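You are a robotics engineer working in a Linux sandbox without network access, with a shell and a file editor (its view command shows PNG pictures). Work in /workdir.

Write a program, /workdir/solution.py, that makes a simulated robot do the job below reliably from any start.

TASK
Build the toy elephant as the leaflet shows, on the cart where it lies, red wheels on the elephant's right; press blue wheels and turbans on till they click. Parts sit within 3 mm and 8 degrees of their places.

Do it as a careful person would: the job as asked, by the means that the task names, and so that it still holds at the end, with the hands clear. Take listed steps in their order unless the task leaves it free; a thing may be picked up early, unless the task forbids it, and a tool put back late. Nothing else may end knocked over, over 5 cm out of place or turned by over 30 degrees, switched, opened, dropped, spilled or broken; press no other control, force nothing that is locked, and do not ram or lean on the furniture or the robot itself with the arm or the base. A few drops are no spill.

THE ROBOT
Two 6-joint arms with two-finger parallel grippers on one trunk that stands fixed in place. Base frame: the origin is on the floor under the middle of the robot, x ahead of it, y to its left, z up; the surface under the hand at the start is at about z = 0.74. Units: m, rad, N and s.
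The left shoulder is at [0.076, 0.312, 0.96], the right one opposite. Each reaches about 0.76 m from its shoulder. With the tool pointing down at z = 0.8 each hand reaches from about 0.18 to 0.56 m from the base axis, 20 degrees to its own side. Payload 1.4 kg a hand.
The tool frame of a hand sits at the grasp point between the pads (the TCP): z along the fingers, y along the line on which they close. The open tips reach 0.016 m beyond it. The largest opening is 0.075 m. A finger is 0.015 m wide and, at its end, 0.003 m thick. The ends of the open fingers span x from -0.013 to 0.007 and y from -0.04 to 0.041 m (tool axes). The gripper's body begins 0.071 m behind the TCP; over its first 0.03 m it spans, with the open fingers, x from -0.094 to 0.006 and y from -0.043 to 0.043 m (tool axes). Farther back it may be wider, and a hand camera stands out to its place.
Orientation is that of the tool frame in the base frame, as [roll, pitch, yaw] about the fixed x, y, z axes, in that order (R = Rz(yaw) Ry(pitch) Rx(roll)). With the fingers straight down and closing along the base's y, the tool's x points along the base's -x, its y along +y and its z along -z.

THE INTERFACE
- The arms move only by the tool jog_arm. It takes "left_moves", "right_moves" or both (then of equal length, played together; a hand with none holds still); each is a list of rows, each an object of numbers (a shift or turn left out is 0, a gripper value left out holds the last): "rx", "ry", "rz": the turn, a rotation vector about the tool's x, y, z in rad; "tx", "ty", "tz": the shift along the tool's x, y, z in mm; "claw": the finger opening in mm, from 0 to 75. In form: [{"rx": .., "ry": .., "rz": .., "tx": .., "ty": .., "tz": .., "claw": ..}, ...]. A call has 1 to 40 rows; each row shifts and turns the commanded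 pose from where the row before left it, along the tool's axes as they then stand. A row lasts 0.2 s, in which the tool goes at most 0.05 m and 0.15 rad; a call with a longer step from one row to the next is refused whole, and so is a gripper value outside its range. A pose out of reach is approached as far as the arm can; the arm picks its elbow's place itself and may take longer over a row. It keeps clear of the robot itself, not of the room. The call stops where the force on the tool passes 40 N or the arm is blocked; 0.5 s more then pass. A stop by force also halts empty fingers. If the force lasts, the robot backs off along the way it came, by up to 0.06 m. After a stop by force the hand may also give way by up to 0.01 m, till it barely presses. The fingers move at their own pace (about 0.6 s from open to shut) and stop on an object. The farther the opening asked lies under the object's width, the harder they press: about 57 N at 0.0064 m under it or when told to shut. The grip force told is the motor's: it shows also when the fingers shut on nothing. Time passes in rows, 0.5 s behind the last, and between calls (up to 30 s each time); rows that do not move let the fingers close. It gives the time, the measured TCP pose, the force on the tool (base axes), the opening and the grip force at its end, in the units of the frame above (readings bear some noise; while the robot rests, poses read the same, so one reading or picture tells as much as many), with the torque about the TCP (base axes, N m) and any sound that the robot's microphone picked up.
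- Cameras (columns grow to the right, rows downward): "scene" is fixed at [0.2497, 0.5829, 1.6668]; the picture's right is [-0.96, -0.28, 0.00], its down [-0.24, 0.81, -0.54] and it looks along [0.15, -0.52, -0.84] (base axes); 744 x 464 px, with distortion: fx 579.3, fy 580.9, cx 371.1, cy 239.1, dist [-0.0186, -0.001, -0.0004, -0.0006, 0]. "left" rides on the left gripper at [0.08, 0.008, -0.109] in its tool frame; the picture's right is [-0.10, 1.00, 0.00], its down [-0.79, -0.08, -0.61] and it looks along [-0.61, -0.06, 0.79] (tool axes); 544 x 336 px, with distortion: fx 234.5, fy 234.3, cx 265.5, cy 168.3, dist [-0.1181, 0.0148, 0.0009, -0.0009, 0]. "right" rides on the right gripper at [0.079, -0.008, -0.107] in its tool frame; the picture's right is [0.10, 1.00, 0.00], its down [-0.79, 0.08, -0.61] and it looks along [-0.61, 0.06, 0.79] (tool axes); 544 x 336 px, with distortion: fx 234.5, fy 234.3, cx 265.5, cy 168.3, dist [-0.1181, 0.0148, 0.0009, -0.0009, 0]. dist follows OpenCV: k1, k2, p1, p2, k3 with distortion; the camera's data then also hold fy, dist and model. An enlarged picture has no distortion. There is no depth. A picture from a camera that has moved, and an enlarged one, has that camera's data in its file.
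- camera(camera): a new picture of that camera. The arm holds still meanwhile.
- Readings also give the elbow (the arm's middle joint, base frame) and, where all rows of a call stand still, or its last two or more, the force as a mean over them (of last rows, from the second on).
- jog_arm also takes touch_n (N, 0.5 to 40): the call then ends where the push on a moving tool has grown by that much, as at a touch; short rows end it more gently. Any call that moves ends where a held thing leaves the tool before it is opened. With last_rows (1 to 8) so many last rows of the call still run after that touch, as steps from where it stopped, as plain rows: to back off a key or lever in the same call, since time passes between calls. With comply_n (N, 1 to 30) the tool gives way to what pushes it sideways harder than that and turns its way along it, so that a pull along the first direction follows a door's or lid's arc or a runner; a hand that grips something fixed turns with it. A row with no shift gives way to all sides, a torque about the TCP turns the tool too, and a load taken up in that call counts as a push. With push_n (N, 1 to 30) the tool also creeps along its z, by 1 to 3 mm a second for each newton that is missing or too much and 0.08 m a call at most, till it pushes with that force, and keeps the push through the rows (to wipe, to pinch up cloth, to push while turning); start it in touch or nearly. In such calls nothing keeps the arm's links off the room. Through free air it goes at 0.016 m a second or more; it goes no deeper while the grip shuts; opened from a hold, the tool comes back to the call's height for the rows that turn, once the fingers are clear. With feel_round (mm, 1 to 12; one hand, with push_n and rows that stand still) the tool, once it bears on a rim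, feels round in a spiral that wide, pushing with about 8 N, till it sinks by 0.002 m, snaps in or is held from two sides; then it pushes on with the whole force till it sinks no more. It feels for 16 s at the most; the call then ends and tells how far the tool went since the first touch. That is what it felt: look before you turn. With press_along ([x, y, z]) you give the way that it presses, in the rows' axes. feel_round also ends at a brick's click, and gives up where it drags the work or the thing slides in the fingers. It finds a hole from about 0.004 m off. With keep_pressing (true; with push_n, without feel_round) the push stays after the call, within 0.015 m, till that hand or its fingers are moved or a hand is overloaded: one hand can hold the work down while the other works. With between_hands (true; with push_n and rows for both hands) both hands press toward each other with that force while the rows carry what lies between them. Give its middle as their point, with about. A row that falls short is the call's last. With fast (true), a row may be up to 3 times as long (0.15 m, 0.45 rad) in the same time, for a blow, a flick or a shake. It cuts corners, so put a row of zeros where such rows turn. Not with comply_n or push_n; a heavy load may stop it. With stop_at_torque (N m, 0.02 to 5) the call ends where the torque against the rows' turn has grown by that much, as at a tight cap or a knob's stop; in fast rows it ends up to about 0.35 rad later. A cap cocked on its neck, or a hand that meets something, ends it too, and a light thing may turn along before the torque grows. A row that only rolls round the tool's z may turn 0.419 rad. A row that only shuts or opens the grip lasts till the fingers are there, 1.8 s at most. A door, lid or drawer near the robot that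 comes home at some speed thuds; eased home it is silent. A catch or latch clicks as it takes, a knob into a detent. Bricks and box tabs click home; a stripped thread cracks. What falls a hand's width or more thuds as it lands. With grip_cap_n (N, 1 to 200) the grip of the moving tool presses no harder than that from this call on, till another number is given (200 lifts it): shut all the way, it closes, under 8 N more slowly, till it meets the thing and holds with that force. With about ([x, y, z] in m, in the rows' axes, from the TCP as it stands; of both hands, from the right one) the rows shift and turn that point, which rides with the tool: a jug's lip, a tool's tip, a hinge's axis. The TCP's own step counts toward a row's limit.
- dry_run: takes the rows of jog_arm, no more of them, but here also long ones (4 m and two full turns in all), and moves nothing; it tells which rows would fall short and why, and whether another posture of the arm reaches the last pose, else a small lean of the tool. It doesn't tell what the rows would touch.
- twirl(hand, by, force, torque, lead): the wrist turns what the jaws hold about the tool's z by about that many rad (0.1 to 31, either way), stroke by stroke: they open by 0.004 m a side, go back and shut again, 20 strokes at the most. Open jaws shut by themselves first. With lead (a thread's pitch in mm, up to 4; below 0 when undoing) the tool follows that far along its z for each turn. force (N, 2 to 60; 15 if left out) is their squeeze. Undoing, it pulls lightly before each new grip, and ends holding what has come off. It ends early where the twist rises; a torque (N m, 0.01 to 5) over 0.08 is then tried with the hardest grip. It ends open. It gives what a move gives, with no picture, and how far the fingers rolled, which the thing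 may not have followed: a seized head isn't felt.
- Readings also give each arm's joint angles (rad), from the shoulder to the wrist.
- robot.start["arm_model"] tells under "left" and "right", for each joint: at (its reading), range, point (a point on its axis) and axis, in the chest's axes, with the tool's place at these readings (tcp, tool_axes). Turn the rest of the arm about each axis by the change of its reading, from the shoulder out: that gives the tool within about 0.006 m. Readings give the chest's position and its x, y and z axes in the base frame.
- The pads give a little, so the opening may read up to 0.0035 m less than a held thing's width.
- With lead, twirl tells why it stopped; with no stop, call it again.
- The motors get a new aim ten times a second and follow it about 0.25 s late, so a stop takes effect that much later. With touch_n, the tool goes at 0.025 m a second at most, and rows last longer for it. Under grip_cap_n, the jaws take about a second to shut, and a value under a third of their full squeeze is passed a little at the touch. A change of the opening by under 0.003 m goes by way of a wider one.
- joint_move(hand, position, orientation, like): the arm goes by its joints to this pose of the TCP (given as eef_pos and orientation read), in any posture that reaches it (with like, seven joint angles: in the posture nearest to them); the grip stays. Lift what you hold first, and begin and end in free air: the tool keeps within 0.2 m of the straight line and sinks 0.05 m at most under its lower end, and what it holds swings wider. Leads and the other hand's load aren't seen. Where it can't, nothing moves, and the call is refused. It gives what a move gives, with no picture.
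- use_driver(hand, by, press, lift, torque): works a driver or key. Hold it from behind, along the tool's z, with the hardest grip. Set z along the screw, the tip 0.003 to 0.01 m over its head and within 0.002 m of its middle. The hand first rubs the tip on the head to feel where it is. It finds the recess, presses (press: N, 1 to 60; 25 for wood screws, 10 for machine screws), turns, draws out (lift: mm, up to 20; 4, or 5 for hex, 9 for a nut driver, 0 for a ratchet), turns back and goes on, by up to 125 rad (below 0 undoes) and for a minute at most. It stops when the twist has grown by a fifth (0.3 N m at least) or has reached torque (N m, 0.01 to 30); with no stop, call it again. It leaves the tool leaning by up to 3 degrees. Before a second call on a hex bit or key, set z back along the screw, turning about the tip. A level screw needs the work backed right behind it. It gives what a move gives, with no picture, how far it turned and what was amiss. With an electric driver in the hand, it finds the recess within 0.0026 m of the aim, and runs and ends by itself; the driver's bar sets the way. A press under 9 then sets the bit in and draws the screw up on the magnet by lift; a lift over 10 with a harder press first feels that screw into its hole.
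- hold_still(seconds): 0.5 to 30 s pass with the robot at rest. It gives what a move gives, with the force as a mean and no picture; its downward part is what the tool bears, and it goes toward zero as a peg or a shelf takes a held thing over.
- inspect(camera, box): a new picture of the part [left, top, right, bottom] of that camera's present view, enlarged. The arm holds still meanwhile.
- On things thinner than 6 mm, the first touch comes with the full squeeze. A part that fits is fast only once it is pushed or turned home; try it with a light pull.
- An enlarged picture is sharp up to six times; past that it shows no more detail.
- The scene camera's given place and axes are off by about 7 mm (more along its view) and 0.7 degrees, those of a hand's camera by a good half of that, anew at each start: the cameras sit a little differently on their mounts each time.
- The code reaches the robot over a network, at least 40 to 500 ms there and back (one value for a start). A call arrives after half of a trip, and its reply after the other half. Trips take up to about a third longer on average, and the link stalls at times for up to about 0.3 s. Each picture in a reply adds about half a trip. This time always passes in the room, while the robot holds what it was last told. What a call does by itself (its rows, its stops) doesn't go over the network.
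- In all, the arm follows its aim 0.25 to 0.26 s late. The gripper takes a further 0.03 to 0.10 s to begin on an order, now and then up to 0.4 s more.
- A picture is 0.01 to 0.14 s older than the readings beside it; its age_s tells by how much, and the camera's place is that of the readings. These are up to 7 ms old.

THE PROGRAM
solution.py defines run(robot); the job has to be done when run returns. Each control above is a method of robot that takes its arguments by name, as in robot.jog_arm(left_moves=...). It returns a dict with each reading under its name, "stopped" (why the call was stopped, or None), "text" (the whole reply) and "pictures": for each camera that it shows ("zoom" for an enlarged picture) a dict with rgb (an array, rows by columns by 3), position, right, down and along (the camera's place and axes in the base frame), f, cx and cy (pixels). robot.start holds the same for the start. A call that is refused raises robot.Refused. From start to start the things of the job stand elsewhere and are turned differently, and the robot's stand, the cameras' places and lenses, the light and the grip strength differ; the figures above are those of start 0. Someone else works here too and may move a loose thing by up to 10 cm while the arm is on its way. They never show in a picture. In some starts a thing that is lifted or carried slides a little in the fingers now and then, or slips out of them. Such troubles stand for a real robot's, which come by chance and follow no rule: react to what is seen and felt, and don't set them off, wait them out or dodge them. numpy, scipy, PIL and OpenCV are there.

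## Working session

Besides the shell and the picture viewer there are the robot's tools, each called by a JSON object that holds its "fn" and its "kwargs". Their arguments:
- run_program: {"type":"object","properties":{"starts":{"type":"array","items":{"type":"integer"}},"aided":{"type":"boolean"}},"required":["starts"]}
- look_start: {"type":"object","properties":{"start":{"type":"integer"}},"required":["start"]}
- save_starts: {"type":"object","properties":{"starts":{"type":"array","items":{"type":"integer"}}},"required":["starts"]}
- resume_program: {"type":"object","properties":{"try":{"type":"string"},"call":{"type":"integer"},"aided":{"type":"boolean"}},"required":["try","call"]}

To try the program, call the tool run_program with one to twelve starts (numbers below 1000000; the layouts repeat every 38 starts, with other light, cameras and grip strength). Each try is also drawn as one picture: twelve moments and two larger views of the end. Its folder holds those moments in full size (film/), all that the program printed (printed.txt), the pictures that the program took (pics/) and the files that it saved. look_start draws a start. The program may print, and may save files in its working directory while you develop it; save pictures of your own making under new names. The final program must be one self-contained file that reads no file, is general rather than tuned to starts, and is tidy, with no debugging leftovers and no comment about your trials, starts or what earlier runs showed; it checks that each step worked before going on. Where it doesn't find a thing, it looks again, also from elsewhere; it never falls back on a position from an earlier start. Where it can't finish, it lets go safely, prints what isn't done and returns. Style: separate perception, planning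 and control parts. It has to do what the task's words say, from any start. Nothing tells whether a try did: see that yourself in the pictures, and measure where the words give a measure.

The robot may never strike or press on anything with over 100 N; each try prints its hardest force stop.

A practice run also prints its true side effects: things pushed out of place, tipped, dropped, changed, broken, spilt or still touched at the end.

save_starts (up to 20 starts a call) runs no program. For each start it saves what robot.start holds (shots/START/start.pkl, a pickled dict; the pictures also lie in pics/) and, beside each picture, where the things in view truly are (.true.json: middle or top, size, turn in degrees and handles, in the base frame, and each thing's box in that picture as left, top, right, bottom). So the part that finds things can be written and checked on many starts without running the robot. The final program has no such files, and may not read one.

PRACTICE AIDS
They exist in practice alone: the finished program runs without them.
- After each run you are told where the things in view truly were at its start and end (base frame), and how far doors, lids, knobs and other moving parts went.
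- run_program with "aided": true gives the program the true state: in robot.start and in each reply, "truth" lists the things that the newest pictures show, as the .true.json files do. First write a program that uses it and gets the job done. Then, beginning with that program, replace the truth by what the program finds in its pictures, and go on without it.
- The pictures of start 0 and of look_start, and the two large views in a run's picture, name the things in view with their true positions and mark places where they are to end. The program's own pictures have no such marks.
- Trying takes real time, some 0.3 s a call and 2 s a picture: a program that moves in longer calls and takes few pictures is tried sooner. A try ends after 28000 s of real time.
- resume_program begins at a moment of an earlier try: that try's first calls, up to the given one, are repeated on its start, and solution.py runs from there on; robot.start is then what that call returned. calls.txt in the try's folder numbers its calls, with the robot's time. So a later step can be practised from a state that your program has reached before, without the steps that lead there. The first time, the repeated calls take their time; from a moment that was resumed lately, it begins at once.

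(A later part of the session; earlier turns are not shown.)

```bash
cd /workdir && cat src/g_plan.py
```

```text
# ======================================================================
# Planning: clearance, grips, regrasps, viewpoints and paths
# ======================================================================

JOINT_MARGIN, WIDE = 0.05, 150
REGRASP_COST, CLEARING_COST = 3.0, 5.0
PAD_POINTS = ((0, 7, 0), (0, 10.5, 0.25), (0, 13, 0.75), (-6, 7, 0.3))


def body_points(body):
    return np.vstack([apply(T, hull.samples) for shape, T in body for hull in shape])


def body_gaps(body, points, reach):
    """Each point's distance from a body of hulls, or `reach` if it is farther."""
    gaps = np.full(len(points), float(reach))
    hulls = [(hull, T) for shape, T in body for hull in shape]
    centres = np.array([T[:3, :3] @ hull.centre + T[:3, 3] for hull, T in hulls])
    limits = (np.array([hull.radius for hull, _ in hulls]) + reach) ** 2 - dot(centres, centres)
    for (hull, T), near in zip(hulls, dot(points, points) - 2 * centres @ points.T < limits[:, None]):
        i = np.flatnonzero(near)
        if len(i):
            gaps[i] = np.minimum(gaps[i], hull.distance((points[i] - T[:3, 3]) @ T[:3, :3]) - hull.padding)
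    return gaps


class Clutter:
    """What a hand has to keep clear of. Loose parts count apart, since they could be moved away.

    `helping` is the stance that the other hand will have meanwhile, if any.
    """

    def __init__(self, world, without=(), helping=None):
        without = [kin for part in without for kin in world.family(part)]
        things = [thing for thing in world.things() if thing not in without]
        clouds = [apply(thing.pose, thing.points) for thing in things]
        self.things, self.points = things, np.vstack(clouds)
        self.owners = np.repeat(np.arange(len(things)), [len(cloud) for cloud in clouds])
        self.loose = np.array([world.lies_loose(thing) for thing in things])[self.owners]
        self.to_bench, self.to_leaflet = inv(world.bench.pose), inv(world.leaflet.pose)
        self.busy = helping and helping.hand
        self.rival = helping and body_points(helping.hand.body(helping.tool, helping.opening))
        cells, self.cell_of = np.unique(np.round(self.points / 20) @ [1, 1e3, 1e6], return_index=True, return_inverse=True)[1:]
        self.cells = 20 * np.round(self.points[cells] / 20)

    def room(self, body, reach):
        """The body's distance from the table, the leaflet, the neighbours' things and the robot itself."""
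        points = body_points(body)
        local = apply(self.to_bench, points)
        zones = [zone.distance(local).min() for zone in NEIGHBOURS]
        zones.append(LEAFLET_STAND.distance(apply(self.to_leaflet, points)).min() - LEAFLET_STAND.padding)
        if self.busy:
            zones.append(body_gaps(body, self.rival, reach + 25).min() - 25)
        paddings = np.concatenate([np.full(len(hull.samples), hull.padding) for shape, _ in body for hull in shape])
        outer = np.concatenate([np.full(len(hull.samples), shape is not LINKS[0]) for shape, _ in body for hull in shape])
        both = np.vstack([points[outer], apply(body.misread, points[outer])])
        zones += [zone.distance(both[both[:, 0] < 220]).min(initial=reach) for zone in TRUNK]
        return min(reach, (local[:, 2] - paddings).min(), *zones)

    def near(self, body, reach):
        """Indices and distances of the points that may lie within reach of the body."""
        i = np.flatnonzero((body_gaps(body, self.cells, reach + 18) < reach + 18)[self.cell_of])
        return i, body_gaps(body, self.points[i], reach)

    def gap(self, body, reach):
        return self.near(body, reach)[1].min(initial=self.room(body, reach))

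    def judge(self, body):
        """The cost of the body's nearness to things, and the loose parts that are in its way."""
        i, gaps = self.near(body, 6)
        blocking = np.unique(self.owners[i[self.loose[i] & (gaps < 2.5)]])
        least = gaps[~np.isin(self.owners[i], blocking)].min(initial=self.room(body, 6))
        return np.inf if least < 0.8 else 2 * (1 - least / 6) ** 2, {self.things[k] for k in blocking}


class Grip:
    """The tool's pose in a part's frame, with the width that the fingers close on."""

    def __init__(self, T, width, cost=0.0):
        self.T, self.width, self.cost = T, width, cost


@cache
def grips(kind):
    """All ways to hold a kind of part, short of those that follow from its symmetry."""
    found = []
    for point, closing, width, cost in kind.pinches:
        on_axis = kind.round and not np.any(point[:2])
        angles = np.arange(0, 360, 5 if kind is WHEEL else 10) * DEG
        for flip, angle, (x, z, weakness) in product((1,) if on_axis else (1, -1), angles, PAD_POINTS):
            T = pose(point, pointing(flip * closing) @ rz(angle) @ rx(np.pi / 2)) @ pose((-x, 0, -z))
            body = [(shape, T @ pose(side * (width / 2 + 1) * Y)) for side, shape in FINGERS.items()]
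            if body_gaps([*body, (PALM, T)], kind.points, 2).min() > 0.5:
                found.append(Grip(T, width, cost + weakness))
    return found


def strain(hand, tools):
    """The cost of holding the tool at each of these poses: near a joint's limit, or leaning."""
    margin = hand.margin(tools)
    lean = np.arccos(np.clip(-tools[..., 2, 2], -1, 1))
    cost = 1.5 * np.clip(1 - margin / 0.3, 0, 1) ** 2 + 0.8 * lean ** 2 + tools[..., 2, 1] ** 2
    return np.where(margin < JOINT_MARGIN, np.inf, cost)


class Stance:
    """A hand at a part's place. `lead_in` leads from there to where the hand waits with the part, and
    `lead_out` to where it waits without it; the fingers are `opening` apart on the way.
    The hand is `askew` if its fingers have to turn the part as they close."""

    def __init__(self, cost, hand=None, grip=None, tool=None, opening=0, lead_in=None, lead_out=None, blockers=()):
        self.cost, self.hand, self.grip, self.tool, self.opening = cost, hand, grip, tool, opening
        self.lead_in, self.lead_out, self.blockers, self.askew = lead_in, lead_out, blockers, False

    def tools(self):
        return [self.tool, shifted(self.tool, self.lead_in), shifted(self.tool, self.lead_out)]


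class Place:
    """A pose at which a part may be taken or left; a site of the toy if `site` is given."""

    def __init__(self, kind, T, clutter, site=None):
        self.kind, self.clutter, self.site, self.stances = kind, clutter, site, {}
        self.T = T if site is None else T @ pose(-site.short * site.way)
        self.lead_in = 25 * Z if site is None else (site.short - site.depth - 12) * T[:3, :3] @ site.way
        self.variants, self.extras = self.T @ kind.symmetries, np.zeros(len(kind.symmetries))

    def let_yield(self):
        """Also allows the poses into which closing fingers would turn a flat part that lies here."""
        if not self.kind.round:
            racked = self.kind is EARS and self.T[2, 2] > 0.9
            axis, pivot, step = (self.T[:3, 0], 40 * Z, 6) if racked else (Z, self.kind.centre, 11)
            counts = np.arange(-3, 4)
            self.extras = np.repeat(1.5 * np.abs(counts), len(self.variants))
            self.variants = np.vstack([turn(n * step * DEG * axis, apply(self.T, pivot)) @ self.variants for n in counts])
        return self

    def options(self, hand, held):
        """For each of these grips' poses and each variant of the part's pose: the tool's pose and its least cost."""
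        tools = self.variants @ held[:, None]
        costs = np.full(tools.shape[:2], np.inf)
        heights = self.clutter.to_bench[2] @ tools
        above = (heights[..., :3] @ HAND_EXTREMES.T).min(-1) + heights[..., 3] > 0.8
        if hand is not self.clutter.busy:
            costs[above] = np.maximum(strain(hand, tools[above]), strain(hand, shifted(tools[above], self.lead_in)))
        return tools, costs + self.extras

    def stance(self, hand, grip):
        if (hand, grip) in self.stances:
            return self.stances[hand, grip]
        (tools,), (costs,) = self.options(hand, grip.T[None])
        best, fruitless = Stance(np.inf), 0
        for i in np.argsort(costs):
            if costs[i] + 0.15 * (1 + fruitless) >= best.cost:
                break
            stance = self.examine(hand, grip, tools[i], costs[i], best.cost)
            stance.askew = self.extras[i] > 0
            best, fruitless = (stance, 0) if stance.cost < best.cost else (best, fruitless + 1)
        self.stances[hand, grip] = best
        return best

    def examine(self, hand, grip, tool, least, most=np.inf):
        """The best stance with the tool at this pose, if it can cost less than `most`."""
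        best = Stance(np.inf)
        if self.clutter.judge(hand.body(tool, grip.width + 5))[0] + least >= most:
            return best
        for spare, narrowness in ((18, 0), (32, 0.1), (10, 0.2), (5, 0.4)):
            opening, cost = min(grip.width + spare, 75), least + narrowness * (1 if self.site else 3)
            if cost >= min(most, best.cost):
                break
            nearness, blockers = self.clutter.judge(hand.body(tool, opening))
            if cost + nearness + CLEARING_COST * len(blockers) >= min(most, best.cost):
                continue
            upward = unit(Z - tool[:3, 1] * tool[2, 1] - 0.01 * tool[:3, 2])
            for way in (upward, -tool[:3, 2]):
                lead_out = self.way_out(hand, tool, opening, way)
                if lead_out is None:
                    continue
                passed = [self.clutter.judge(hand.body(shifted(tool, share * lead), opening))
                          for lead in (self.lead_in, lead_out) for share in (0.4, 1)]
                crowd = blockers.union(*(others for _, others in passed))
                total = cost + max(nearness, *(c for c, _ in passed)) + CLEARING_COST * len(crowd)
                if total < best.cost:
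                    best = Stance(total, hand, grip, tool, opening, self.lead_in, lead_out, crowd)
                if total < cost + nearness + 0.3:
                    break
        return best

    def intruders(self):
        """The loose parts that lie in the way of the part itself as it goes in."""
        poses = [shifted(self.T, share * self.lead_in) for share in evenly(-0.2, 1, 15 / norm(self.lead_in))]
        poses += [shifted(poses[-1], height * Z) for height in (20, 40)]
        return set().union(*(self.clutter.judge(Body([(self.kind.hulls, T)]))[1] for T in poses))

    def way_out(self, hand, tool, opening, way):
        """The shift along this way that takes the open hand clear of the part, or None."""
        own = apply(self.T, self.kind.points)
        length = np.clip(((own - apply(tool, 16 * Z)) @ way).max() + 14, 25, 60)
        for _ in range(3):
            if hand.margin(shifted(tool, length * way)) > 0.02:
                clear = all(body_gaps(hand.body(shifted(tool, d * way), opening)[:3], own, 2).min() > 1
                            for d in evenly(0, length, 12))
                return length * way if clear else None
            length -= 4
        return None


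class Transfer:
    """The next carry of a part: how to take it, and how and where to leave it."""

    def __init__(self, part, cost, take, leave, place):
        self.part, self.cost, self.take, self.leave, self.place = part, cost, take, leave, place
        self.blockers = [*take.blockers, *leave.blockers]


class Passage:
    """A hand's way through free air to a goal. It keeps `room` from everything, and less only near its ends."""

    def __init__(self, hand, opening, clutter, goal, room):
        self.hand, self.opening, self.clutter, self.room = hand, opening, clutter, room
        self.sweep, self.ends = hand.kinematics.sweep, [hand.joints(hand.pose), hand.joints(goal)]
        self.end_rooms = [self.clearance(q) - 1 for q in self.ends]

    def clearance(self, q):
        return self.clutter.gap(self.hand.body(self.hand.tool_at(q), self.opening, laden=True), 35)

    def needed(self, q):
        return min(self.room, *(room + self.room * max(self.sweep(q, end) - 20, 0) / 80
                                for end, room in zip(self.ends, self.end_rooms)))

    def passable(self, a, b):
        share, length = 0.0, self.sweep(a, b) + 1e-6
        while share < 1:
            q = a + share * (b - a)
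            room = self.clearance(q)
            if room < self.needed(q):
                return False
            share += max(0.8 * room, 5) / length
        return True

    def corners(self, retreat):
        """The joint angles to pass between the ends, or None if there is no way, not even by the pose `retreat`."""
        hand = self.hand
        if self.passable(*self.ends):
            return []
        detours = [shifted(hand.tool_at(q), shift) for q in np.linspace(*self.ends, 3)
                   for shift in product((0, -90, 50), (0, 90, -90), (25, 60, 110, 170, 240))]
        nodes = hand.kinematics.limited(hand.joints(np.array([retreat, *detours])), JOINT_MARGIN)
        nodes = self.ends + [q for q in nodes if self.clearance(q) >= self.needed(q)]
        lengths, checked = np.array([[self.sweep(a, b) + 10 if i < j else 0 for j, b in enumerate(nodes)]
                                     for i, a in enumerate(nodes)]), set()
        while True:
            onward, route = dijkstra(lengths, directed=False, indices=1, return_predecessors=True)[1], [0]
            if onward[0] < 0:
                return None
            while route[-1] != 1:
                route.append(onward[route[-1]])
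            for i, j in zip(route, route[1:]):
                if (i, j) not in checked and not self.passable(nodes[i], nodes[j]):
                    lengths[i, j] = lengths[j, i] = 0
                    break
                checked.add((i, j))
            else:
                return [nodes[i] for i in route[1:-1]]


class Planner:
    def __init__(self, world):
        self.world = world

    def free_room(self, clutter, height):
        """A map of the spare area in cells of 4 mm: the distance from all things and from the lanes to the axles."""
        x, y = np.meshgrid(*(np.arange(low, high + 1, 4) for low, high in SPARE_AREA.T))
        free = np.pad(np.ones(np.subtract(x.shape, 2), np.uint8), 1)
        cells = np.round((apply(clutter.to_bench, clutter.points)[:, :2] - SPARE_AREA[0]) / 4).astype(int)
        free[tuple(np.clip(cells[:, ::-1], 0, np.subtract(x.shape, 1)).T)] = 0
        floor = apply(clutter.to_leaflet @ self.world.bench.pose, np.c_[x.ravel(), y.ravel(), np.ones(x.size)])
        free[LEAFLET_STAND.distance(floor).reshape(x.shape) < 15] = 0
        if not all(self.world.part_at(site) for site in SITES if site.kind is WHEEL):
            free[(np.abs(x) < 135) & (np.abs(y - 20) < 120 + height)] = 0
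        return 4 * cv2.distanceTransform(free, cv2.DIST_L2, 5)

    def spare_places(self, part, clutter, rests, least=0):
        """Free places on the table, `least` or more from the part: near it, near either arm, and where both reach."""
        bench, kind, places = self.world.bench.pose, part.kind, []
        grid = np.array(list(product(*(np.arange(low, high, 14) for low, high in SPARE_AREA.T), [0])), float)
        spots = apply(bench, grid)
        away = [np.abs(np.linalg.norm(spots[:, :2] - hand.kinematics.base[:2], axis=1) - 340)
                for hand in self.world.hands.values()]
        near = np.linalg.norm((spots - part.centre)[:, :2], axis=1)
        aims = np.array([*away, np.max(away, 0), np.max(away, 0) + 0.5 * near, np.min(away, 0) + near])
        aims += 3 * np.clip(270 - spots[:, 0], 0, None)
        for rest, period in rests:
            points = apply(rest, kind.points)
            height, footprint = points[:, 2].max(), 8 * np.unique(np.round(points[:, :2] / 8), axis=0)
            free = self.free_room(clutter, height)
            for yaw in np.arange(0, period - 0.01, 30 * DEG):
                room = lookup(free, (grid[:, None, :2] + footprint @ rz(yaw)[:2, :2].T - SPARE_AREA[0]) / 4).min(1)
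                cramped = np.where((room > 14) & (near >= least), np.clip(35 + 0.4 * height - room, 0, None), np.inf)
                chosen = np.unique(np.argmin(aims + 5 * cramped, 1))
                places += [Place(kind, pose(spots[i], rz(yaw)) @ rest, clutter) for i in chosen if np.isfinite(cramped[i])]
        return places

    def next_carry(self, site, backing, shun=()):
        """The next carry toward filling a site: of a part that belongs there, or of one that lies in the way."""
        world, kind, goal = self.world, site.kind, self.world.goal(site)
        spare = [part for part in world.parts if part.kind is kind and part.known and part.site is None]
        awry = [part for part in spare if norm(part.centre - apply(goal, kind.centre)) < kind.radius]
        blockers = [*Place(kind, goal, Clutter(world, awry), site).intruders(), *(backing.blockers if backing else ())]
        helping = backing if site.clicks else None
        options = [] if blockers else [self.transfer(part, site, shun, helping) for part in awry or spare]
        for _ in range(4):
            options += [self.clearing(part) for part in blockers]
            best = min(filter(None, options), key=lambda transfer: transfer.cost, default=None)
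            if best is None or not best.blockers:
                return best
            options, blockers = [], best.blockers
        return None

    def amend(self, transfer):
        """The stance at a carry's end for the part as it sits in the hand, or None."""
        part, planned, place = transfer.part, transfer.leave, transfer.place
        hand, grip = planned.hand, Grip(inv(part.T), planned.grip.width)
        tool = part.kind.nearest(place.T, planned.tool @ part.T) @ grip.T
        if norm(gap(tool, planned.tool) * [1, 1, 1, 30, 30, 30]) < 2.5:
            return Stance(planned.cost, hand, grip, tool, planned.opening, planned.lead_in, planned.lead_out)
        stance = place.stance(hand, grip)
        return stance if stance.hand and not stance.blockers else None

    def refuge(self, hand, width):
        """A carry that sets the part in a hand down somewhere free, or None."""
        world, part = self.world, hand.held
        clutter, grip = Clutter(world, [part]), Grip(inv(part.T), width)
        places = self.racks(part, clutter) + self.spare_places(part, clutter, part.kind.rests)
        rated = [(place.options(hand, grip.T[None])[1].min() + (place.T[2, :3] @ part.kind.rests[0][0][2, :3] < 0.9), place)
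                 for place in places]
        for cost, place in sorted(rated, key=lambda item: item[0])[:40]:
            stance = place.stance(hand, grip)
            if stance.cost < cost + 2.5:
                return Transfer(part, stance.cost, stance, stance, place)
        return None

    def racks(self, part, clutter):
        return [Place(part.kind, self.world.bench.pose @ T, clutter) for T in self.world.free_racks(part.kind)]

    def transfer(self, part, site, shun=(), helping=None):
        """The first carry of the cheapest way to bring a part to a site, or None."""
        world, kind, clutter = self.world, part.kind, Clutter(self.world, [part])
        ends = [Place(kind, part.pose, clutter).let_yield(), Place(kind, world.goal(site), Clutter(world, [part], helping), site)]
        racks, best = self.racks(part, clutter), self.cheapest(part, ends, shun)
        for rests, bearable in ((kind.rests[:1], 1.5 + REGRASP_COST), (kind.rests, 30)):
            if best is None or best.cost - CLEARING_COST * len(best.blockers) > bearable:
                best = self.cheapest(part, ends + racks + self.spare_places(part, clutter, rests), shun) or best
        return best

    def clearing(self, part):
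        """A carry that takes a part out of the way, or None."""
        clutter = Clutter(self.world, [part])
        spares = self.spare_places(part, clutter, [part.kind.rest_like(part.pose)], 60)
        here = Place(part.kind, part.pose, clutter).let_yield()
        return self.cheapest(part, [here, *spares], (), len(spares)) if spares else None

    def cheapest(self, part, places, shun, goals=1):
        """A lazy shortest path of carries from the first place to one of the next `goals` places."""
        hands, ways = list(self.world.hands.values()), grips(part.kind)
        holds = list(product(hands, ways))
        held = np.array([grip.T for grip in ways])
        costs = np.array([np.concatenate([place.options(hand, held)[1].min(1) for hand in hands]) for place in places])
        tolls = np.array([REGRASP_COST + grip.cost + sum(
            hand is stance.hand and norm(gap(grip.T, stance.grip.T) * [1, 1, 1, 30, 30, 30]) < 12 for stance in shun)
            for hand, grip in holds])
        best, slack = None, 0.2
        for _ in range(400):
            chain, total = self.shortest(costs, tolls, goals)
            if chain is None or (best and best.cost + REGRASP_COST < total + slack):
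                break
            stances = [places[place].stance(*holds[hold]) for place, hold in chain]
            for stance, link in zip(stances, chain):
                total, costs[link] = total + stance.cost - costs[link], stance.cost
            if total - REGRASP_COST < (best.cost if best else np.inf):
                best = Transfer(part, total - REGRASP_COST, stances[0], stances[1], places[chain[1][0]])
            slack += 0.02 if best else 0
        return best

    @staticmethod
    def shortest(costs, tolls, goals):
        """The (place, hold) pairs along the cheapest chain of up to four carries, and its cost."""
        reached, chains = np.r_[0, np.full(len(costs) - 1, np.inf)], {0: []}
        fresh = np.array([0])
        for _ in range(4):
            taking = reached[fresh, None] + costs[fresh]
            leaving = taking.min(0) + tolls + costs
            sources, holds, totals = fresh[taking.argmin(0)], leaving.argmin(1), leaving.min(1)
            fresh = np.flatnonzero(totals < reached)
            chains.update({i: chains[sources[holds[i]]] + [(sources[holds[i]], holds[i]), (i, holds[i])] for i in fresh})
            reached = np.minimum(reached, totals)
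            if not len(fresh) or reached[1:1 + goals].min() < reached[fresh].min() + REGRASP_COST:
                break
        goal = 1 + int(reached[1:1 + goals].argmin())
        return chains.get(goal), reached[goal]

    def backing(self, site):
        """A stance with the left hand's shut fingertips on the middle of the red wheel of an axle that is home."""
        hand, T, best = self.world.hands["left"], self.world.goal(site), Stance(np.inf)
        clutter = Clutter(self.world, [self.world.part_at(site)])
        fingers = np.vstack([hull.corners for shape in FINGERS.values() for hull in shape[:1]])
        touches = []
        for slant, roll in product(np.array([32, 40, 48]) * DEG, np.arange(0, 360, 15) * DEG):
            R = ry(np.pi / 2 - slant) @ rz(roll)
            corners = fingers @ R.T
            if fingers[corners[:, 2].argmax(), 2] > 13:
                touches.append(pose(-6.5 * Z - corners[corners[:, 2] > corners[:, 2].max() - 0.3].mean(0), R))
        tools = ((T @ AXLE.symmetries) @ np.array(touches)[:, None]).reshape(-1, 4, 4)
        costs = strain(hand, tools) + 3 * np.abs(tools[:, :3, 0] @ T[:3, 2])
        lead = -(site.short + 12) * T[:3, 2]
        for i in np.argsort(costs)[:150]:
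            if costs[i] < best.cost:
                verdicts = [clutter.judge(hand.body(shifted(tools[i], shift), 0)) for shift in (0 * lead, lead)]
                blockers = verdicts[0][1] | verdicts[1][1]
                cost = costs[i] + verdicts[0][0] + verdicts[1][0] + CLEARING_COST * len(blockers)
                if cost < best.cost:
                    best = Stance(cost, hand, Grip(inv(T) @ tools[i], 0), tools[i], 0, lead, lead, blockers)
        return best if best.hand else None

    def viewpoint(self, hand, point, elevation, distance, across=None, beside=None, skip=0, bulk=18):
        """A tool pose from which the hand's camera sees a point, if possible at right angles to `across`.

        It keeps clear of the other hand's stance `beside`, and passes over the `skip` best directions.
        What lies within `bulk` of the point doesn't count as hiding it.
        """
        world, other, tools, costs = self.world, self.world.other(hand), [], []
        screens = [(frame.shape, frame.pose) for frame in (*world.things(), *world.screens, other, *other.fingers, *other.links)]
        for azimuth, raised in product(np.arange(0, 360, 20) * DEG, (0, 15, -15)):
            out = rz(azimuth) @ ry(-(elevation + raised) * DEG) @ X
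            if Stage(None, pose(point + distance * out), screens).depths(-out[None])[0] < distance - bulk:
                continue
            cost = abs(raised) / 30 + (0 if across is None else 3 * (out @ across) ** 2)
            for farther, roll, nod in product((0, 60, 140), np.arange(0, 360, 45) * DEG, (-21, -8, 6)):
                tools.append(pose(point + (distance + farther) * out, tool_axes(-out, Z + 0.01 * X) @ rz(roll) @ rx(nod * DEG)))
                costs.append(cost + farther / 150 + abs(nod + (21 if bulk < WIDE else 8)) / 80)
        tools = np.reshape(tools, (-1, 4, 4)) @ inv(hand.camera.T)
        costs = np.array(costs) + 0.3 * strain(hand, tools)
        clutter, passed = Clutter(world, [hand.held]), []
        rival = np.vstack([body_points(other.body(T, other.opening, laden=True))
                           for T in (other.pose, *(beside.tools() if beside else ()))])
        for i in np.argsort(costs)[:np.isfinite(costs).sum()][:600]:
            sight, body = unit(point - apply(tools[i], hand.camera.T[:3, 3])), hand.body(tools[i], hand.opening)
            if any(sight @ earlier > 0.85 for earlier in passed):
                continue
            if clutter.gap(body, 25) >= 25 and body_gaps(body, rival, 55).min() >= 55:
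                if len(passed) == skip:
                    return tools[i]
                passed.append(sight)
        return None

    def path(self, hand, goal, opening):
        """Joint angles that lead from where a hand is, clear of everything, to a tool pose; or None."""
        other = self.world.other(hand)
        clutter = Clutter(self.world, [hand.held], Stance(0, other, None, other.pose, other.opening))
        for room in (20, 9):
            corners = Passage(hand, opening, clutter, goal, room).corners(self.rest_pose(hand))
            if corners is not None:
                return [*corners, hand.exact_joints(goal)]
        return None

    def nears_other(self, hand, tools, opening, least):
        other = self.world.other(hand)
        rival = body_points(other.body(other.pose, other.opening, laden=True))
        return any(body_gaps(hand.body(T, opening, laden=True), rival, least).min() < least for T in tools)

    @staticmethod
    def rest_pose(hand):
        """High and out to the side, clear of the work and of the other arm."""
        outward = rz(SIDE[hand.name] * 55 * DEG) @ X
        return pose(hand.kinematics.base + 270 * outward + 60 * Z, tool_axes(0.3 * outward - Z, -outward))
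```

```bash
cd /workdir && cat src/h_control.py src/i_lookout.py
```

```text
# ======================================================================
# Control: the soft arms, moved by the belief
# ======================================================================

class Setback(Exception):
    """A step went wrong, and may be tried again."""


class Arm:
    """Turns joint targets into rows. Rows only shift the motors' aim, so that aim is tracked here.

    The aim leads the joints by their sag, by their friction, and by what they give under a wanted force.
    """

    STIFFNESS = np.array([80, 80, 80, 10, 10, 10]) * 1e3
    FRICTION, LOAD_FRICTION = np.array([0.15, 0.11, 0.15, 0.22, 0.26, 0.24]) * DEG, 0.027 * DEG
    REVERSAL, MOST_SAG = 0.25 * DEG, 3 * DEG

    def __init__(self, hand, reply):
        self.hand, self.kinematics = hand, hand.kinematics
        self.sense, self.give = np.zeros(6), np.zeros(6)
        self.read(reply)
        self.restart()

    def read(self, reply):
        self.q = self.latest = self.kinematics.inverse(tool_reading(reply, self.hand.name))
        self.urge = np.zeros(6)
        self.hand.read(self.q, self.sense, 1000 * reply[self.hand.name + "_gripper_width"])

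    def restart(self):
        """Takes the aim from where the arm is, when rows were cut short."""
        self.aim, self.expected, self.sag = self.kinematics.forward(self.q + self.give), self.q, np.zeros(6)

    def learn(self, gain, blocked=None):
        """Puts the miss of the last move down to sag, except along a direction that may be blocked."""
        miss = gain * (self.q - self.expected)
        if blocked is not None:
            J = self.kinematics.jacobian(self.q)
            miss = miss - np.linalg.solve(J, np.r_[blocked * (blocked @ J[:3] @ miss), 0, 0, 0])
        sag = np.clip(self.sag - miss, -self.MOST_SAG, self.MOST_SAG)
        self.expected, self.sag = self.expected + self.sag - sag, sag

    def rows(self, targets, force=(0, 0, 0)):
        """Rows through these joint targets, while the tool's push changes evenly to `force`."""
        gives = np.linspace(self.give, force @ self.kinematics.jacobian(targets[-1])[:3] / self.STIFFNESS, len(targets) + 1)
        friction = self.FRICTION + self.LOAD_FRICTION * np.abs(self.kinematics.gravity(targets[-1]))
        rows = []
        for q, self.give in zip(targets, gives[1:]):
            self.sense, self.urge = np.clip([self.sense, self.urge] + (q - self.latest) / self.REVERSAL, -1, 1)
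            self.expected = self.latest = q
            aim = self.kinematics.forward(self.kinematics.limited(q + self.sag + friction * self.urge + self.give, 0))
            start, step = self.aim, gap(aim, self.aim)
            count = int(max(norm(step[:3]) / 45, norm(step[3:]) / 0.14)) + 1
            for share in np.arange(1, count + 1) / count:
                local = inv(self.aim) @ nudged(start, share * step)
                shift, spin = local[:3, 3].round(1), rotvec(local[:3, :3])
                self.aim = self.aim @ pose(shift, rot(spin))
                rows.append(dict(zip(("tx", "ty", "tz", "rx", "ry", "rz"), map(float, (*shift, *spin)))))
        return rows


class Drive:
    """Moves the hands to true poses, and listens for clicks."""

    def __init__(self, robot, world):
        self.robot, self.reply, self.clicks = robot, robot.start, 0
        self.arms = {hand: Arm(hand, robot.start) for hand in world.hands.values()}

    def play(self, moves, **options):
        """Plays {hand: rows} together."""
        length = max(map(len, moves.values()))
        for first in range(0, length, 40):
            rows = {hand.name + "_moves": (rows + [{}] * (length - len(rows)))[first:first + 40]
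                    for hand, rows in moves.items()}
            try:
                reply = self.reply = self.robot.jog_arm(**rows, **options)
            except self.robot.Refused as refusal:
                reply = dict(self.reply, heard=None, stopped=f"a move was refused ({refusal})")
            self.clicks += any(sound in str(reply.get("heard")) for sound in ("click", "snap"))
            for arm in self.arms.values():
                arm.read(reply)
            if reply["stopped"] or "out of reach" in reply["text"]:
                for hand in moves:
                    self.arms[hand].restart()
                raise Setback(reply["stopped"] or "the arm fell short")

    def move(self, hand, targets, force=(0, 0, 0)):
        self.play({hand: self.arms[hand].rows(targets, force)})

    def run(self, hand, path):
        """Runs along joint angles through free air, slowly at both ends."""
        arm = self.arms[hand]
        corners = np.array([arm.expected, *path])
        marks = np.cumsum([0] + [arm.kinematics.sweep(a, b) + 1e-6 for a, b in zip(corners, corners[1:])])
        stops = [0]
        while stops[-1] < marks[-1]:
            stops.append(stops[-1] + min(6 + 0.5 * stops[-1], 4 + 0.3 * (marks[-1] - stops[-1]), 30 if hand.held else 45))
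        self.move(hand, np.column_stack([np.interp(stops[1:], marks, angles) for angles in corners.T]))
        arm.learn(0.5)

    def slide(self, hand, start, end, pace=5):
        """Moves along a straight line, by `pace` in each row."""
        step = gap(end, start)
        shares = evenly(0, 1, pace / (norm(step[:3]) + 60 * norm(step[3:]) + 1e-6))[1:]
        self.move(hand, [hand.exact_joints(nudged(start, share * step)) for share in shares])

    def settle(self, hand, T, tolerance, point=(0, 0, 7), loose=(0, 0, 0)):
        """Goes to a pose in free air till a point of the tool is within tolerance, or thrice that along `loose`.

        Every move scatters a little, so the tolerance grows from one try to the next.
        """
        arm = self.arms[hand]
        sag = arm.sag
        for attempt in range(10):
            miss = apply(T, point) - apply(hand.pose, point)
            if norm(miss) > (4 + 14 * 0.7 ** attempt if attempt else 80):
                arm.sag = sag
                raise Setback("the hand doesn't get to its pose")
            close = norm(miss - np.multiply(loose, miss @ loose) * 2 / 3) < (1 + 0.2 * attempt) * tolerance
            if close and norm(gap(T, hand.pose)[3:]) < DEG:
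                return
            self.slide(hand, hand.pose, T)
            arm.learn(0.3)

    def push(self, pushes, rows=3):
        """Holds each hand at a pose while it pushes with a force: {hand: (pose, force)}."""
        self.play({hand: self.arms[hand].rows([hand.exact_joints(T)] * rows, force) for hand, (T, force) in pushes.items()})

    def relax(self, *hands):
        """Lets the hands rest where they are, pushing on nothing."""
        rows = 2 + int(max(np.abs(self.arms[hand].give).max() for hand in hands) / 0.03)
        self.push({hand: (hand.pose, (0, 0, 0)) for hand in hands}, rows)

    def grip(self, hand, opening, force=200):
        self.play({hand: [{"claw": float(np.clip(opening, 0, 75))}, {}]}, grip_cap_n=force)


# ======================================================================
# Control: getting about, and looking
# ======================================================================

class Mover:
    """Takes a hand along planned paths, and the other one out of its way."""

    def __init__(self, world, planner, drive):
        self.world, self.planner, self.drive = world, planner, drive

    def go(self, hand, T, opening=None):
        opening = hand.opening if opening is None else opening
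        for width in (opening, hand.opening):
            path = self.planner.path(hand, T, width)
            if path:
                self.open(hand, width)
                self.drive.run(hand, path)
                self.open(hand, opening)
                return True
        return False

    def open(self, hand, opening):
        if abs(opening - hand.opening) > 1:
            self.drive.grip(hand, opening)

    def park(self, hand):
        rest = self.planner.rest_pose(hand)
        return not hand.engaged and (norm(gap(rest, hand.pose)[:3]) < 20 or self.go(hand, rest))

    def make_room(self, hand, tools):
        if self.planner.nears_other(hand, tools, 75, 50):
            self.park(self.world.other(hand))

    def travel(self, hand, T, opening=None):
        if not self.go(hand, T, opening) and not (self.park(self.world.other(hand)) and self.go(hand, T, opening)):
            raise Setback("no clear path")


class Lookout:
    """Chooses and takes the pictures."""

    def __init__(self, world, planner, mover):
        self.world, self.planner, self.mover = world, planner, mover

    def close_ups(self, part, point=None, radius=None):
        """Enlarged pictures of a part from the cameras that see it, the best view first."""
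        world = self.world
        point, radius = part.centre if point is None else point, radius or part.kind.radius + 18
        cameras = [world.scene, *(hand.camera for hand in world.hands.values())]
        shares = {camera: world.in_sight(camera, part) for camera in cameras}
        cameras.sort(key=lambda camera: -shares[camera] / np.sqrt(norm(camera.pose[:3, 3] - point)))
        return [picture for camera in cameras if shares[camera] > 0.2 and (picture := camera.zoom(point, radius))]

    def view(self, hand, point, elevation, distance, **wishes):
        """Takes a hand to where its camera sees a point; did it get there?"""
        T = self.planner.viewpoint(hand, point, elevation, distance, **wishes)
        return T is not None and self.mover.go(hand, T)

    def survey(self):
        """Finds the cart, the errors of the cameras and arms, and the parts."""
        world = self.world
        found = world.find_bench(world.scene.first)
        for hand in world.hands.values():
            self.mover.drive.run(hand, [hand.joints(self.planner.rest_pose(hand))])
        if not found and not world.find_bench(world.scene.shoot()):
            raise Setback("the cart isn't to be seen")
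        world.observe([world.scene.shoot(), world.scene.zoom(world.cart.centre, 110)])
        picture = world.scene.shoot()
        self.spot(picture, usual=True)
        placed = world.align([world.leaflet], picture)
        for hand in world.hands.values():
            for aside, distance in ((60, 400), (180, 330)):
                if self.view(hand, world.cart.centre + SIDE[hand.name] * aside * Y, 65, distance, bulk=WIDE):
                    picture = hand.camera.shoot()
                    world.observe([picture])
                    self.spot(picture, usual=True)
                    placed = placed or world.align([world.leaflet], picture)
            world.align(hand.fingers, hand.camera.zoom(hand.pose[:3, 3], 25 + hand.opening / 3))
            self.mover.park(hand)
        self.search()

    def spot(self, picture, usual):
        """Looks in one picture for all the missing parts; are they all found now?"""
        absent = set()
        for part in self.world.parts:
            if not part.known and part.kind not in absent:
                if not self.world.find(part, picture, part.kind.rests[:1 if usual else None]):
                    absent.add(part.kind)
        return not absent

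    def views(self, part):
        """Yields pictures of a part: from where the cameras are, and then from one place after another."""
        world = self.world
        yield self.close_ups(part)
        hands = sorted(world.hands.values(), key=lambda hand: norm(hand.kinematics.base - part.centre))
        for skip, hand in product(range(2), hands):
            self.mover.park(world.other(hand))
            if self.view(hand, part.centre, 45, 200 + part.kind.radius, skip=skip, bulk=part.kind.radius):
                yield self.close_ups(part) + [hand.camera.shoot()]

    def recall(self, part):
        """Looks for a missing part in its rack."""
        for T in self.world.free_racks(part.kind):
            part.put(T, ON_TABLE, self.world.bench)
            part.known = True
            part.known = self.world.follow(part, self.close_ups(part), (SLIGHTLY,))
            if part.known:
                return

    def search(self):
        """Looks for the missing parts from one place after another."""
        world = self.world
        if all(part.known for part in world.parts):
            return
        for hand in world.hands.values():
            self.mover.park(hand)
        for part in world.parts:
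            if not part.known:
                self.recall(part)
        if self.spot(world.scene.shoot(), usual=False):
            return
        for hand in world.hands.values():
            for x, y in product((-110, 130), (60, 260)):
                if self.view(hand, apply(world.bench.pose, (x, SIDE[hand.name] * y, 20)), 70, 330, bulk=WIDE):
                    picture = hand.camera.shoot()
                    world.observe([picture])
                    if self.spot(picture, usual=False):
                        return
            self.mover.park(hand)

    def refresh(self):
        """Makes sure that the loose parts still lie where they did, and finds those that don't."""
        world = self.world
        fit = world.fit([world.scene.shoot()])
        for part in filter(world.lies_loose, world.things()):
            if fit.best_support(part) < SEEN and world.in_sight(world.scene, part) > 0.7:
                part.known = world.follow(part, self.close_ups(part), (ON_TABLE, 25 * ON_TABLE))
        self.search()
```

```bash
cd /workdir && cat src/j_fitter.py src/k_builder.py
```

```text
# ======================================================================
# Control: taking, fitting and pressing one part
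# ======================================================================

IN_GRIP = variances((0.6, 0.25, 0.6), (0.8, 1.5, 0.8))
SLIPPED = variances((4, 0.3, 4), (1, 10, 1))
DISPLACED = variances(3, 5)
SQUEEZE = 7


class Fitter:
    """Handles one part at a time; `taken` is the stance of the last grip."""

    def __init__(self, world, planner, drive, mover, lookout):
        self.world, self.planner, self.drive, self.mover, self.lookout = world, planner, drive, mover, lookout
        self.taken = None

    def take(self, part, stance):
        """Grips a part and lifts it."""
        world, drive, hand, planned = self.world, self.drive, stance.hand, part.pose

        def tool():
            return part.kind.nearest(part.pose, planned) @ inv(planned) @ stance.tool

        self.mover.make_room(hand, [stance.tool, shifted(stance.tool, stance.lead_out)])
        self.mover.travel(hand, shifted(stance.tool, stance.lead_out), stance.opening)
        hand.engaged = stance
        for shares in ((1, 0.55), ()):
            if pictures := self.lookout.close_ups(part):
                pictures += [hand.camera.shoot()] if shares else []
                part.known = world.follow(part, pictures, (0.2 * ON_TABLE, 25 * ON_TABLE))
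            if not part.known or norm(gap(tool(), stance.tool) * [1, 1, 1, 40, 40, 40]) > 4:
                raise Setback(f"the {part.kind.name} isn't where it was")
            for share in shares:
                drive.settle(hand, shifted(tool(), share * stance.lead_out), 1.2, loose=unit(stance.lead_out))
            drive.settle(hand, tool(), 0.9)
        drive.grip(hand, stance.grip.width - SQUEEZE, 6 if stance.askew else 200)
        self.taken = stance
        if not self.holds(hand, 8 if stance.askew else 2):
            raise Setback(f"the fingers don't close on the {part.kind.name} as they should")
        part.hand_to(hand, IN_GRIP)
        part.T = inv(stance.grip.T) if stance.askew else self.centred(part, stance.grip)
        hand.held = part
        drive.slide(hand, hand.pose, shifted(hand.pose, stance.lead_in), 3)
        drive.arms[hand].learn(0.3)
        if stance.askew:
            drive.grip(hand, stance.grip.width - SQUEEZE)
        hand.engaged = None
        self.check_held(hand)

    @staticmethod
    def centred(part, grip):
        """A part's pose in the hand once the fingers have pushed it to their middle."""
        due = part.kind.nearest(inv(grip.T), part.T)
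        return shifted(part.T, (apply(due, part.kind.centre) - apply(part.T, part.kind.centre)) * Y)

    def holds(self, hand, excess=2):
        return -4.5 < hand.opening - self.taken.grip.width < excess

    def check_held(self, hand, point=None, radius=None):
        part = hand.held
        if not self.holds(hand):
            raise Setback(f"the {part.kind.name} has slipped")
        if not self.world.follow(part, self.lookout.close_ups(part, point, radius), (0.1 * IN_GRIP, SLIPPED)):
            raise Setback(f"the {part.kind.name} isn't seen in the hand")

    def bring(self, transfer):
        """Carries the held part to its place's lead-in; the stance there, for the grip as it really is."""
        hand = transfer.take.hand
        stance = self.planner.amend(transfer)
        if stance is None:
            raise Setback(f"the {transfer.part.kind.name} sits badly in the hand")
        self.mover.make_room(hand, stance.tools())
        self.mover.travel(hand, shifted(stance.tool, stance.lead_in))
        hand.engaged = stance
        self.check_held(hand)
        return stance

    def let_go(self, stance, site=None):
        hand, part = stance.hand, stance.hand.held
        self.drive.relax(hand)
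        if site:
            part.hand_to(self.world.part_at(site.base), variances(*site.play))
        else:
            part.hand_to(self.world.bench, ON_TABLE)
        hand.held, part.site = None, site
        self.drive.grip(hand, stance.opening)

    def withdraw(self, hand):
        """Draws a hand straight back from the work."""
        stance, hand.engaged = hand.engaged, None
        lead = stance.lead_in if hand.held else stance.lead_out
        left = np.clip(1 - gap(hand.pose, stance.tool)[:3] @ lead / (lead @ lead), 0, 1.2)
        self.drive.slide(hand, hand.pose, shifted(hand.pose, left * lead), 4)
        self.drive.arms[hand].learn(0.3)

    def free_hands(self):
        """Draws both hands back from the work, and sets down what they still hold."""
        with suppress(Setback):
            self.drive.relax(*self.world.hands.values())
        for hand in self.world.hands.values():
            if hand.held and not self.holds(hand, np.inf):
                self.world.lose(hand.held)
                hand.held = None
            if hand.engaged and not hand.held:
                self.mover.open(hand, max(hand.engaged.opening, hand.opening + 5))
        for hand in self.world.hands.values():
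            if hand.engaged:
                self.withdraw(hand)
        for hand in self.world.hands.values():
            if hand.held:
                self.put_back(hand)

    def put_back(self, hand):
        """Sets the held part down somewhere free, or where it was taken if it isn't known how it sits."""
        part, stance = hand.held, self.taken
        seen = self.world.follow(part, self.lookout.close_ups(part), (IN_GRIP, SLIPPED, 6 * SLIPPED))
        transfer = self.planner.refuge(hand, stance.grip.width) if seen and self.holds(hand) else None
        if transfer:
            self.set_down(self.bring(transfer), transfer.place)
            return
        self.mover.travel(hand, shifted(stance.tool, stance.lead_in))
        hand.engaged = stance
        for height in np.arange(20, -1, -5):
            self.drive.slide(hand, hand.pose, shifted(stance.tool, height * Z), 2)
            if gap(hand.pose, stance.tool)[2] > height + 3:
                break
        self.let_go(stance)
        part.known = False
        self.withdraw(hand)

    def set_down(self, stance, place):
        """Sets the held part on the table, or in its rack."""
        world, drive, hand, part = self.world, self.drive, stance.hand, stance.hand.held
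        T = part.kind.nearest(place.T, stance.tool @ part.T)
        tool = T @ inv(part.T)
        drive.settle(hand, shifted(tool, 14 * Z), 1.0, loose=Z)
        drive.slide(hand, shifted(tool, 14 * Z), shifted(tool, -1.5 * Z), 2)
        self.let_go(stance)
        part.put(inv(world.bench.pose) @ T, ON_TABLE, world.bench)
        self.withdraw(hand)
        part.known = world.follow(part, self.lookout.close_ups(part), (ON_TABLE, 25 * ON_TABLE))

    def insert(self, stance, site, backing=None):
        """Fits the held part to its site and lets go of it."""
        hand, part = stance.hand, stance.hand.held
        insertion = Insertion(self.world, self.drive, stance, site)
        downward, mouth = insertion.way[2] < -0.9, insertion.mouth()
        for attempt in range(5):
            if downward and attempt % 2 == 0:
                self.lookout.view(self.world.other(hand), mouth, 33, 220, beside=stance, skip=attempt // 2,
                                  across=unit(hand.camera.pose[:3, 3] - mouth), bulk=10 + 0.6 * site.kind.radius)
            self.line_up(insertion)
            if insertion.feed(attempt) and (not site.clicks or insertion.press(backing, attempt)):
                break
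            insertion.back_off()
        else:
            raise Setback(f"the {site.name} doesn't go home")
        if downward:
            insertion.straighten()
        self.let_go(stance, site)
        self.withdraw(hand)

    def line_up(self, insertion):
        """Brings the part just in front of its site, by what the cameras show."""
        site, hand = insertion.site, insertion.hand
        insertion.settle(site.depth + 9, 1.5)
        for _ in range(4):
            insertion.settle(site.depth + 4, 0.8)
            before = insertion.miss()
            self.world.part_at(site.base).loosen(SLIGHTLY)
            self.check_held(hand, (insertion.mouth() + hand.held.centre) / 2, site.kind.radius + 25)
            if norm(insertion.miss() - before) < 1:
                break
        insertion.settle(site.depth + 2.5, 0.5)

    def back(self, stance, axle):
        """Pushes an axle home with the shut fingertips, and leaves them on its wheel."""
        world, drive, hand, way = self.world, self.drive, stance.hand, -unit(stance.lead_in)
        self.mover.make_room(hand, stance.tools())
        self.mover.travel(hand, shifted(stance.tool, stance.lead_in), 0)
        hand.engaged = stance
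        world.follow(axle, self.lookout.close_ups(axle) + [hand.camera.shoot()], (SLIGHTLY, DISPLACED))
        home = world.goal(axle.site)
        tool = shifted(stance.tool, gap(home, stance.tool @ inv(stance.grip.T))[:3])
        start = shifted(tool, (gap(axle.pose, home)[:3] @ way - 5) * way)
        drive.settle(hand, start, 0.8, loose=way)
        drive.slide(hand, start, shifted(tool, 0.5 * way), 2)
        drive.arms[hand].learn(0.3, way)
        drive.push({hand: (tool, 1.5 * way)})
        axle.put(AXLE.nearest(axle.site.T, axle.T), variances(*axle.site.play), world.cart)


class Insertion:
    """The last stretch of a held part's way into its site. Distances count back from where it is home."""

    def __init__(self, world, drive, stance, site):
        self.world, self.drive, self.stance, self.site = world, drive, stance, site
        self.hand, self.part, self.arm = stance.hand, stance.hand.held, drive.arms[stance.hand]
        self.way, self.clicks = world.goal(site)[:3, :3] @ site.way, drive.clicks

    def mouth(self):
        return apply(self.world.goal(self.site), self.site.lead - self.site.depth * self.site.way)

    def tool(self, distance):
        goal = self.site.kind.nearest(self.world.goal(self.site), self.stance.tool @ self.part.T)
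        return goal @ pose(-distance * self.site.way) @ inv(self.part.T)

    def miss(self):
        return apply(self.part.pose, self.site.lead) - apply(self.world.goal(self.site), self.site.lead)

    def distance(self):
        return -self.miss() @ self.way

    def clicked(self):
        return self.site.clicks and self.drive.clicks > self.clicks

    def settle(self, distance, tolerance):
        self.drive.settle(self.hand, self.tool(distance), tolerance, apply(self.part.T, self.site.lead), self.way)

    def feed(self, attempt):
        """Feeds the part in, and stirs it where it sticks; has it got as far as it goes without force?"""
        site, aimed = self.site, self.site.depth + 2.5
        enough = site.short + (3.5 if site.clicks or site.short else 1.5)
        while self.distance() > enough and not self.clicked():
            ahead = max(aimed - (5.5 if aimed > site.depth - 5 else 12), site.short - 0.5)
            self.drive.slide(self.hand, self.tool(aimed), self.tool(ahead), 2)
            aimed, reached = ahead, self.distance()
            if reached > max(enough, aimed + 2):
                self.stir(attempt)
                aimed = self.distance()
                if aimed > max(enough, reached - 1):
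                    return self.clicked()
            elif aimed > site.short + 3:
                self.arm.learn(0.3, self.way)
        return True

    def stir(self, attempt):
        """Leans lightly on the part while leading it round a small spiral."""
        tool, axes = self.tool(self.distance() - 1), pointing(self.way)
        angles = np.arange(1, 25) * np.pi / 4
        radii = (2.5 + 0.7 * attempt) * np.sin(angles / 6)
        targets = [self.hand.exact_joints(shifted(tool, r * axes @ rz(a) @ X)) for a, r in zip(angles, radii)]
        force = (1.5 + 0.5 * attempt) * self.way
        self.drive.play({self.hand: self.arm.rows(targets[:1], force) + self.arm.rows(targets[1:], force)})

    def back_off(self):
        self.drive.slide(self.hand, self.tool(self.distance()), self.tool(self.site.depth + 9), 3)
        self.arm.learn(0.3)

    def lean(self, force, backing):
        pushes = {self.hand: (self.tool(self.distance()), force * self.way)}
        if backing:
            pushes[backing.hand] = (backing.tool, -(force + 1) * self.way)
        self.drive.push(pushes)

    def press(self, backing, attempt):
        """Presses harder and harder, against the other hand if that backs the work; has it clicked?"""
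        if backing:
            backing.tool = backing.hand.pose
        for force in np.arange(4, 14 + 1.5 * attempt, 3):
            self.lean(force, backing)
            if self.clicked():
                break
        self.drive.relax(self.hand, *([backing.hand] if backing else []))
        return self.clicked()

    def straighten(self):
        """Leads the part to the middle of its play, and with it the seat, which turns easily on its peg."""
        for seat in (part for part in self.world.parts if part.kind is SEAT and part.site):
            if self.site.kind in (RIDER, TURBAN):
                seat.put(pose(seat.T[:3, 3], SEAT.nearest(seat.site.T, seat.T)[:3, :3]), SLIGHTLY, seat.parent)
        self.settle(self.distance(), 0.6)


# ======================================================================
# The job
# ======================================================================

MOST_SETBACKS, MOST_CARRIES = 8, 14


class Builder:
    """Takes the leaflet's steps in order, and makes sure of each before the next."""

    def __init__(self, robot):
        self.world = World(robot)
        self.planner, self.drive = Planner(self.world), Drive(robot, self.world)
        self.mover = Mover(self.world, self.planner, self.drive)
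        self.lookout = Lookout(self.world, self.planner, self.mover)
        self.fitter = Fitter(self.world, self.planner, self.drive, self.mover, self.lookout)
        self.setbacks, self.carries = Counter(), Counter()
        self.shunned = {site: [] for site in SITES}

    def misfit(self, site):
        """How far a site's part is from its place, as a share of what is allowed."""
        part = self.world.part_at(site)
        if part is None:
            return np.inf
        goal = part.kind.nearest(self.world.goal(site), part.pose)
        return max(norm(part.centre - apply(goal, part.kind.centre)) / 3, norm(gap(part.pose, goal)[3:]) / (8 * DEG))

    def is_done(self, site):
        return self.misfit(site) < min(0.75 + 0.08 * self.setbacks[site], 1)

    def undone(self):
        return [site for site in SITES if not self.is_done(site)]

    def build(self):
        """Works till a review finds every part in its place."""
        surveyed = shaken = False
        while True:
            site = next(iter(self.undone()), None)
            try:
                if not surveyed:
                    self.lookout.survey()
                    surveyed = True
                if site and not shaken:
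                    self.advance(site)
                    continue
                self.stand_back()
                self.review()
                shaken = False
                if not self.undone():
                    return
            except Setback as setback:
                print(f"Setback at the {site.name if site else 'review'}: {setback}")
                self.setbacks[site] += 1
                if self.setbacks[site] > MOST_SETBACKS:
                    raise
                if site and not shaken and self.fitter.taken:
                    self.shunned[site].append(self.fitter.taken)
                shaken = True

    def stand_back(self):
        self.fitter.free_hands()
        for hand in self.world.hands.values():
            self.mover.park(hand)

    def review(self):
        """Looks whether the fitted parts still sit where they did."""
        for site in SITES:
            if self.world.part_at(site):
                self.inspect(site)

    def inspect(self, site):
        """Looks at a fitted part till it is seen in its place, or thrice out of it."""
        part = self.world.part_at(site)
        before, sightings = part.T, []
        for pictures in self.lookout.views(part):
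            part.put(before, variances(*site.play), part.parent)
            if self.world.follow(part, pictures, (SLIGHTLY, DISPLACED)):
                if self.misfit(site) < 0.5 or (sightings and self.is_done(site)) or len(sightings) == 2:
                    return
                sightings.append(part.T)
        if sightings:
            part.T = sightings[-1]
        else:
            self.world.lose(part)

    def advance(self, site):
        """Makes the next carry or push that a site calls for."""
        world, fitter, part = self.world, self.fitter, self.world.part_at(site)
        self.carries[site] += 1
        fitter.taken = None
        if self.carries[site] > MOST_CARRIES:
            raise Setback("it takes too many carries")
        if part and site.kind is not AXLE:
            world.unfit(part)
        self.lookout.refresh()
        backing = self.planner.backing(site.base or site) if site.kind in (AXLE, WHEEL) else None
        if site.kind in (AXLE, WHEEL) and backing is None:
            raise Setback("the axle is out of reach")
        if not world.part_at(site):
            self.carry(site, backing)
        if part := world.part_at(site):
            if site.kind is AXLE:
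                fitter.back(backing, part)
            if backing:
                fitter.withdraw(backing.hand)
            self.inspect(site)
            if not self.is_done(site):
                raise Setback("it doesn't sit in its place")

    def carry(self, site, backing):
        transfer, fitter = self.planner.next_carry(site, backing, self.shunned[site]), self.fitter
        if transfer is None:
            raise Setback("no way to do it was found")
        fitter.take(transfer.part, transfer.take)
        stance = fitter.bring(transfer)
        if transfer.place.site is None:
            fitter.set_down(stance, transfer.place)
        elif site.kind is WHEEL:
            fitter.back(backing, self.world.part_at(site.base))
            fitter.insert(stance, site, backing)
        else:
            fitter.insert(stance, site)


def run(robot):
    builder = Builder(robot)
    try:
        builder.build()
        print("The elephant is built.")
    except Setback as setback:
        for _ in range(3):
            with suppress(Setback):
                builder.stand_back()
                break
        print(f"Stopped, since {setback}. Not done: {', '.join(site.name for site in builder.undone())}.")
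```

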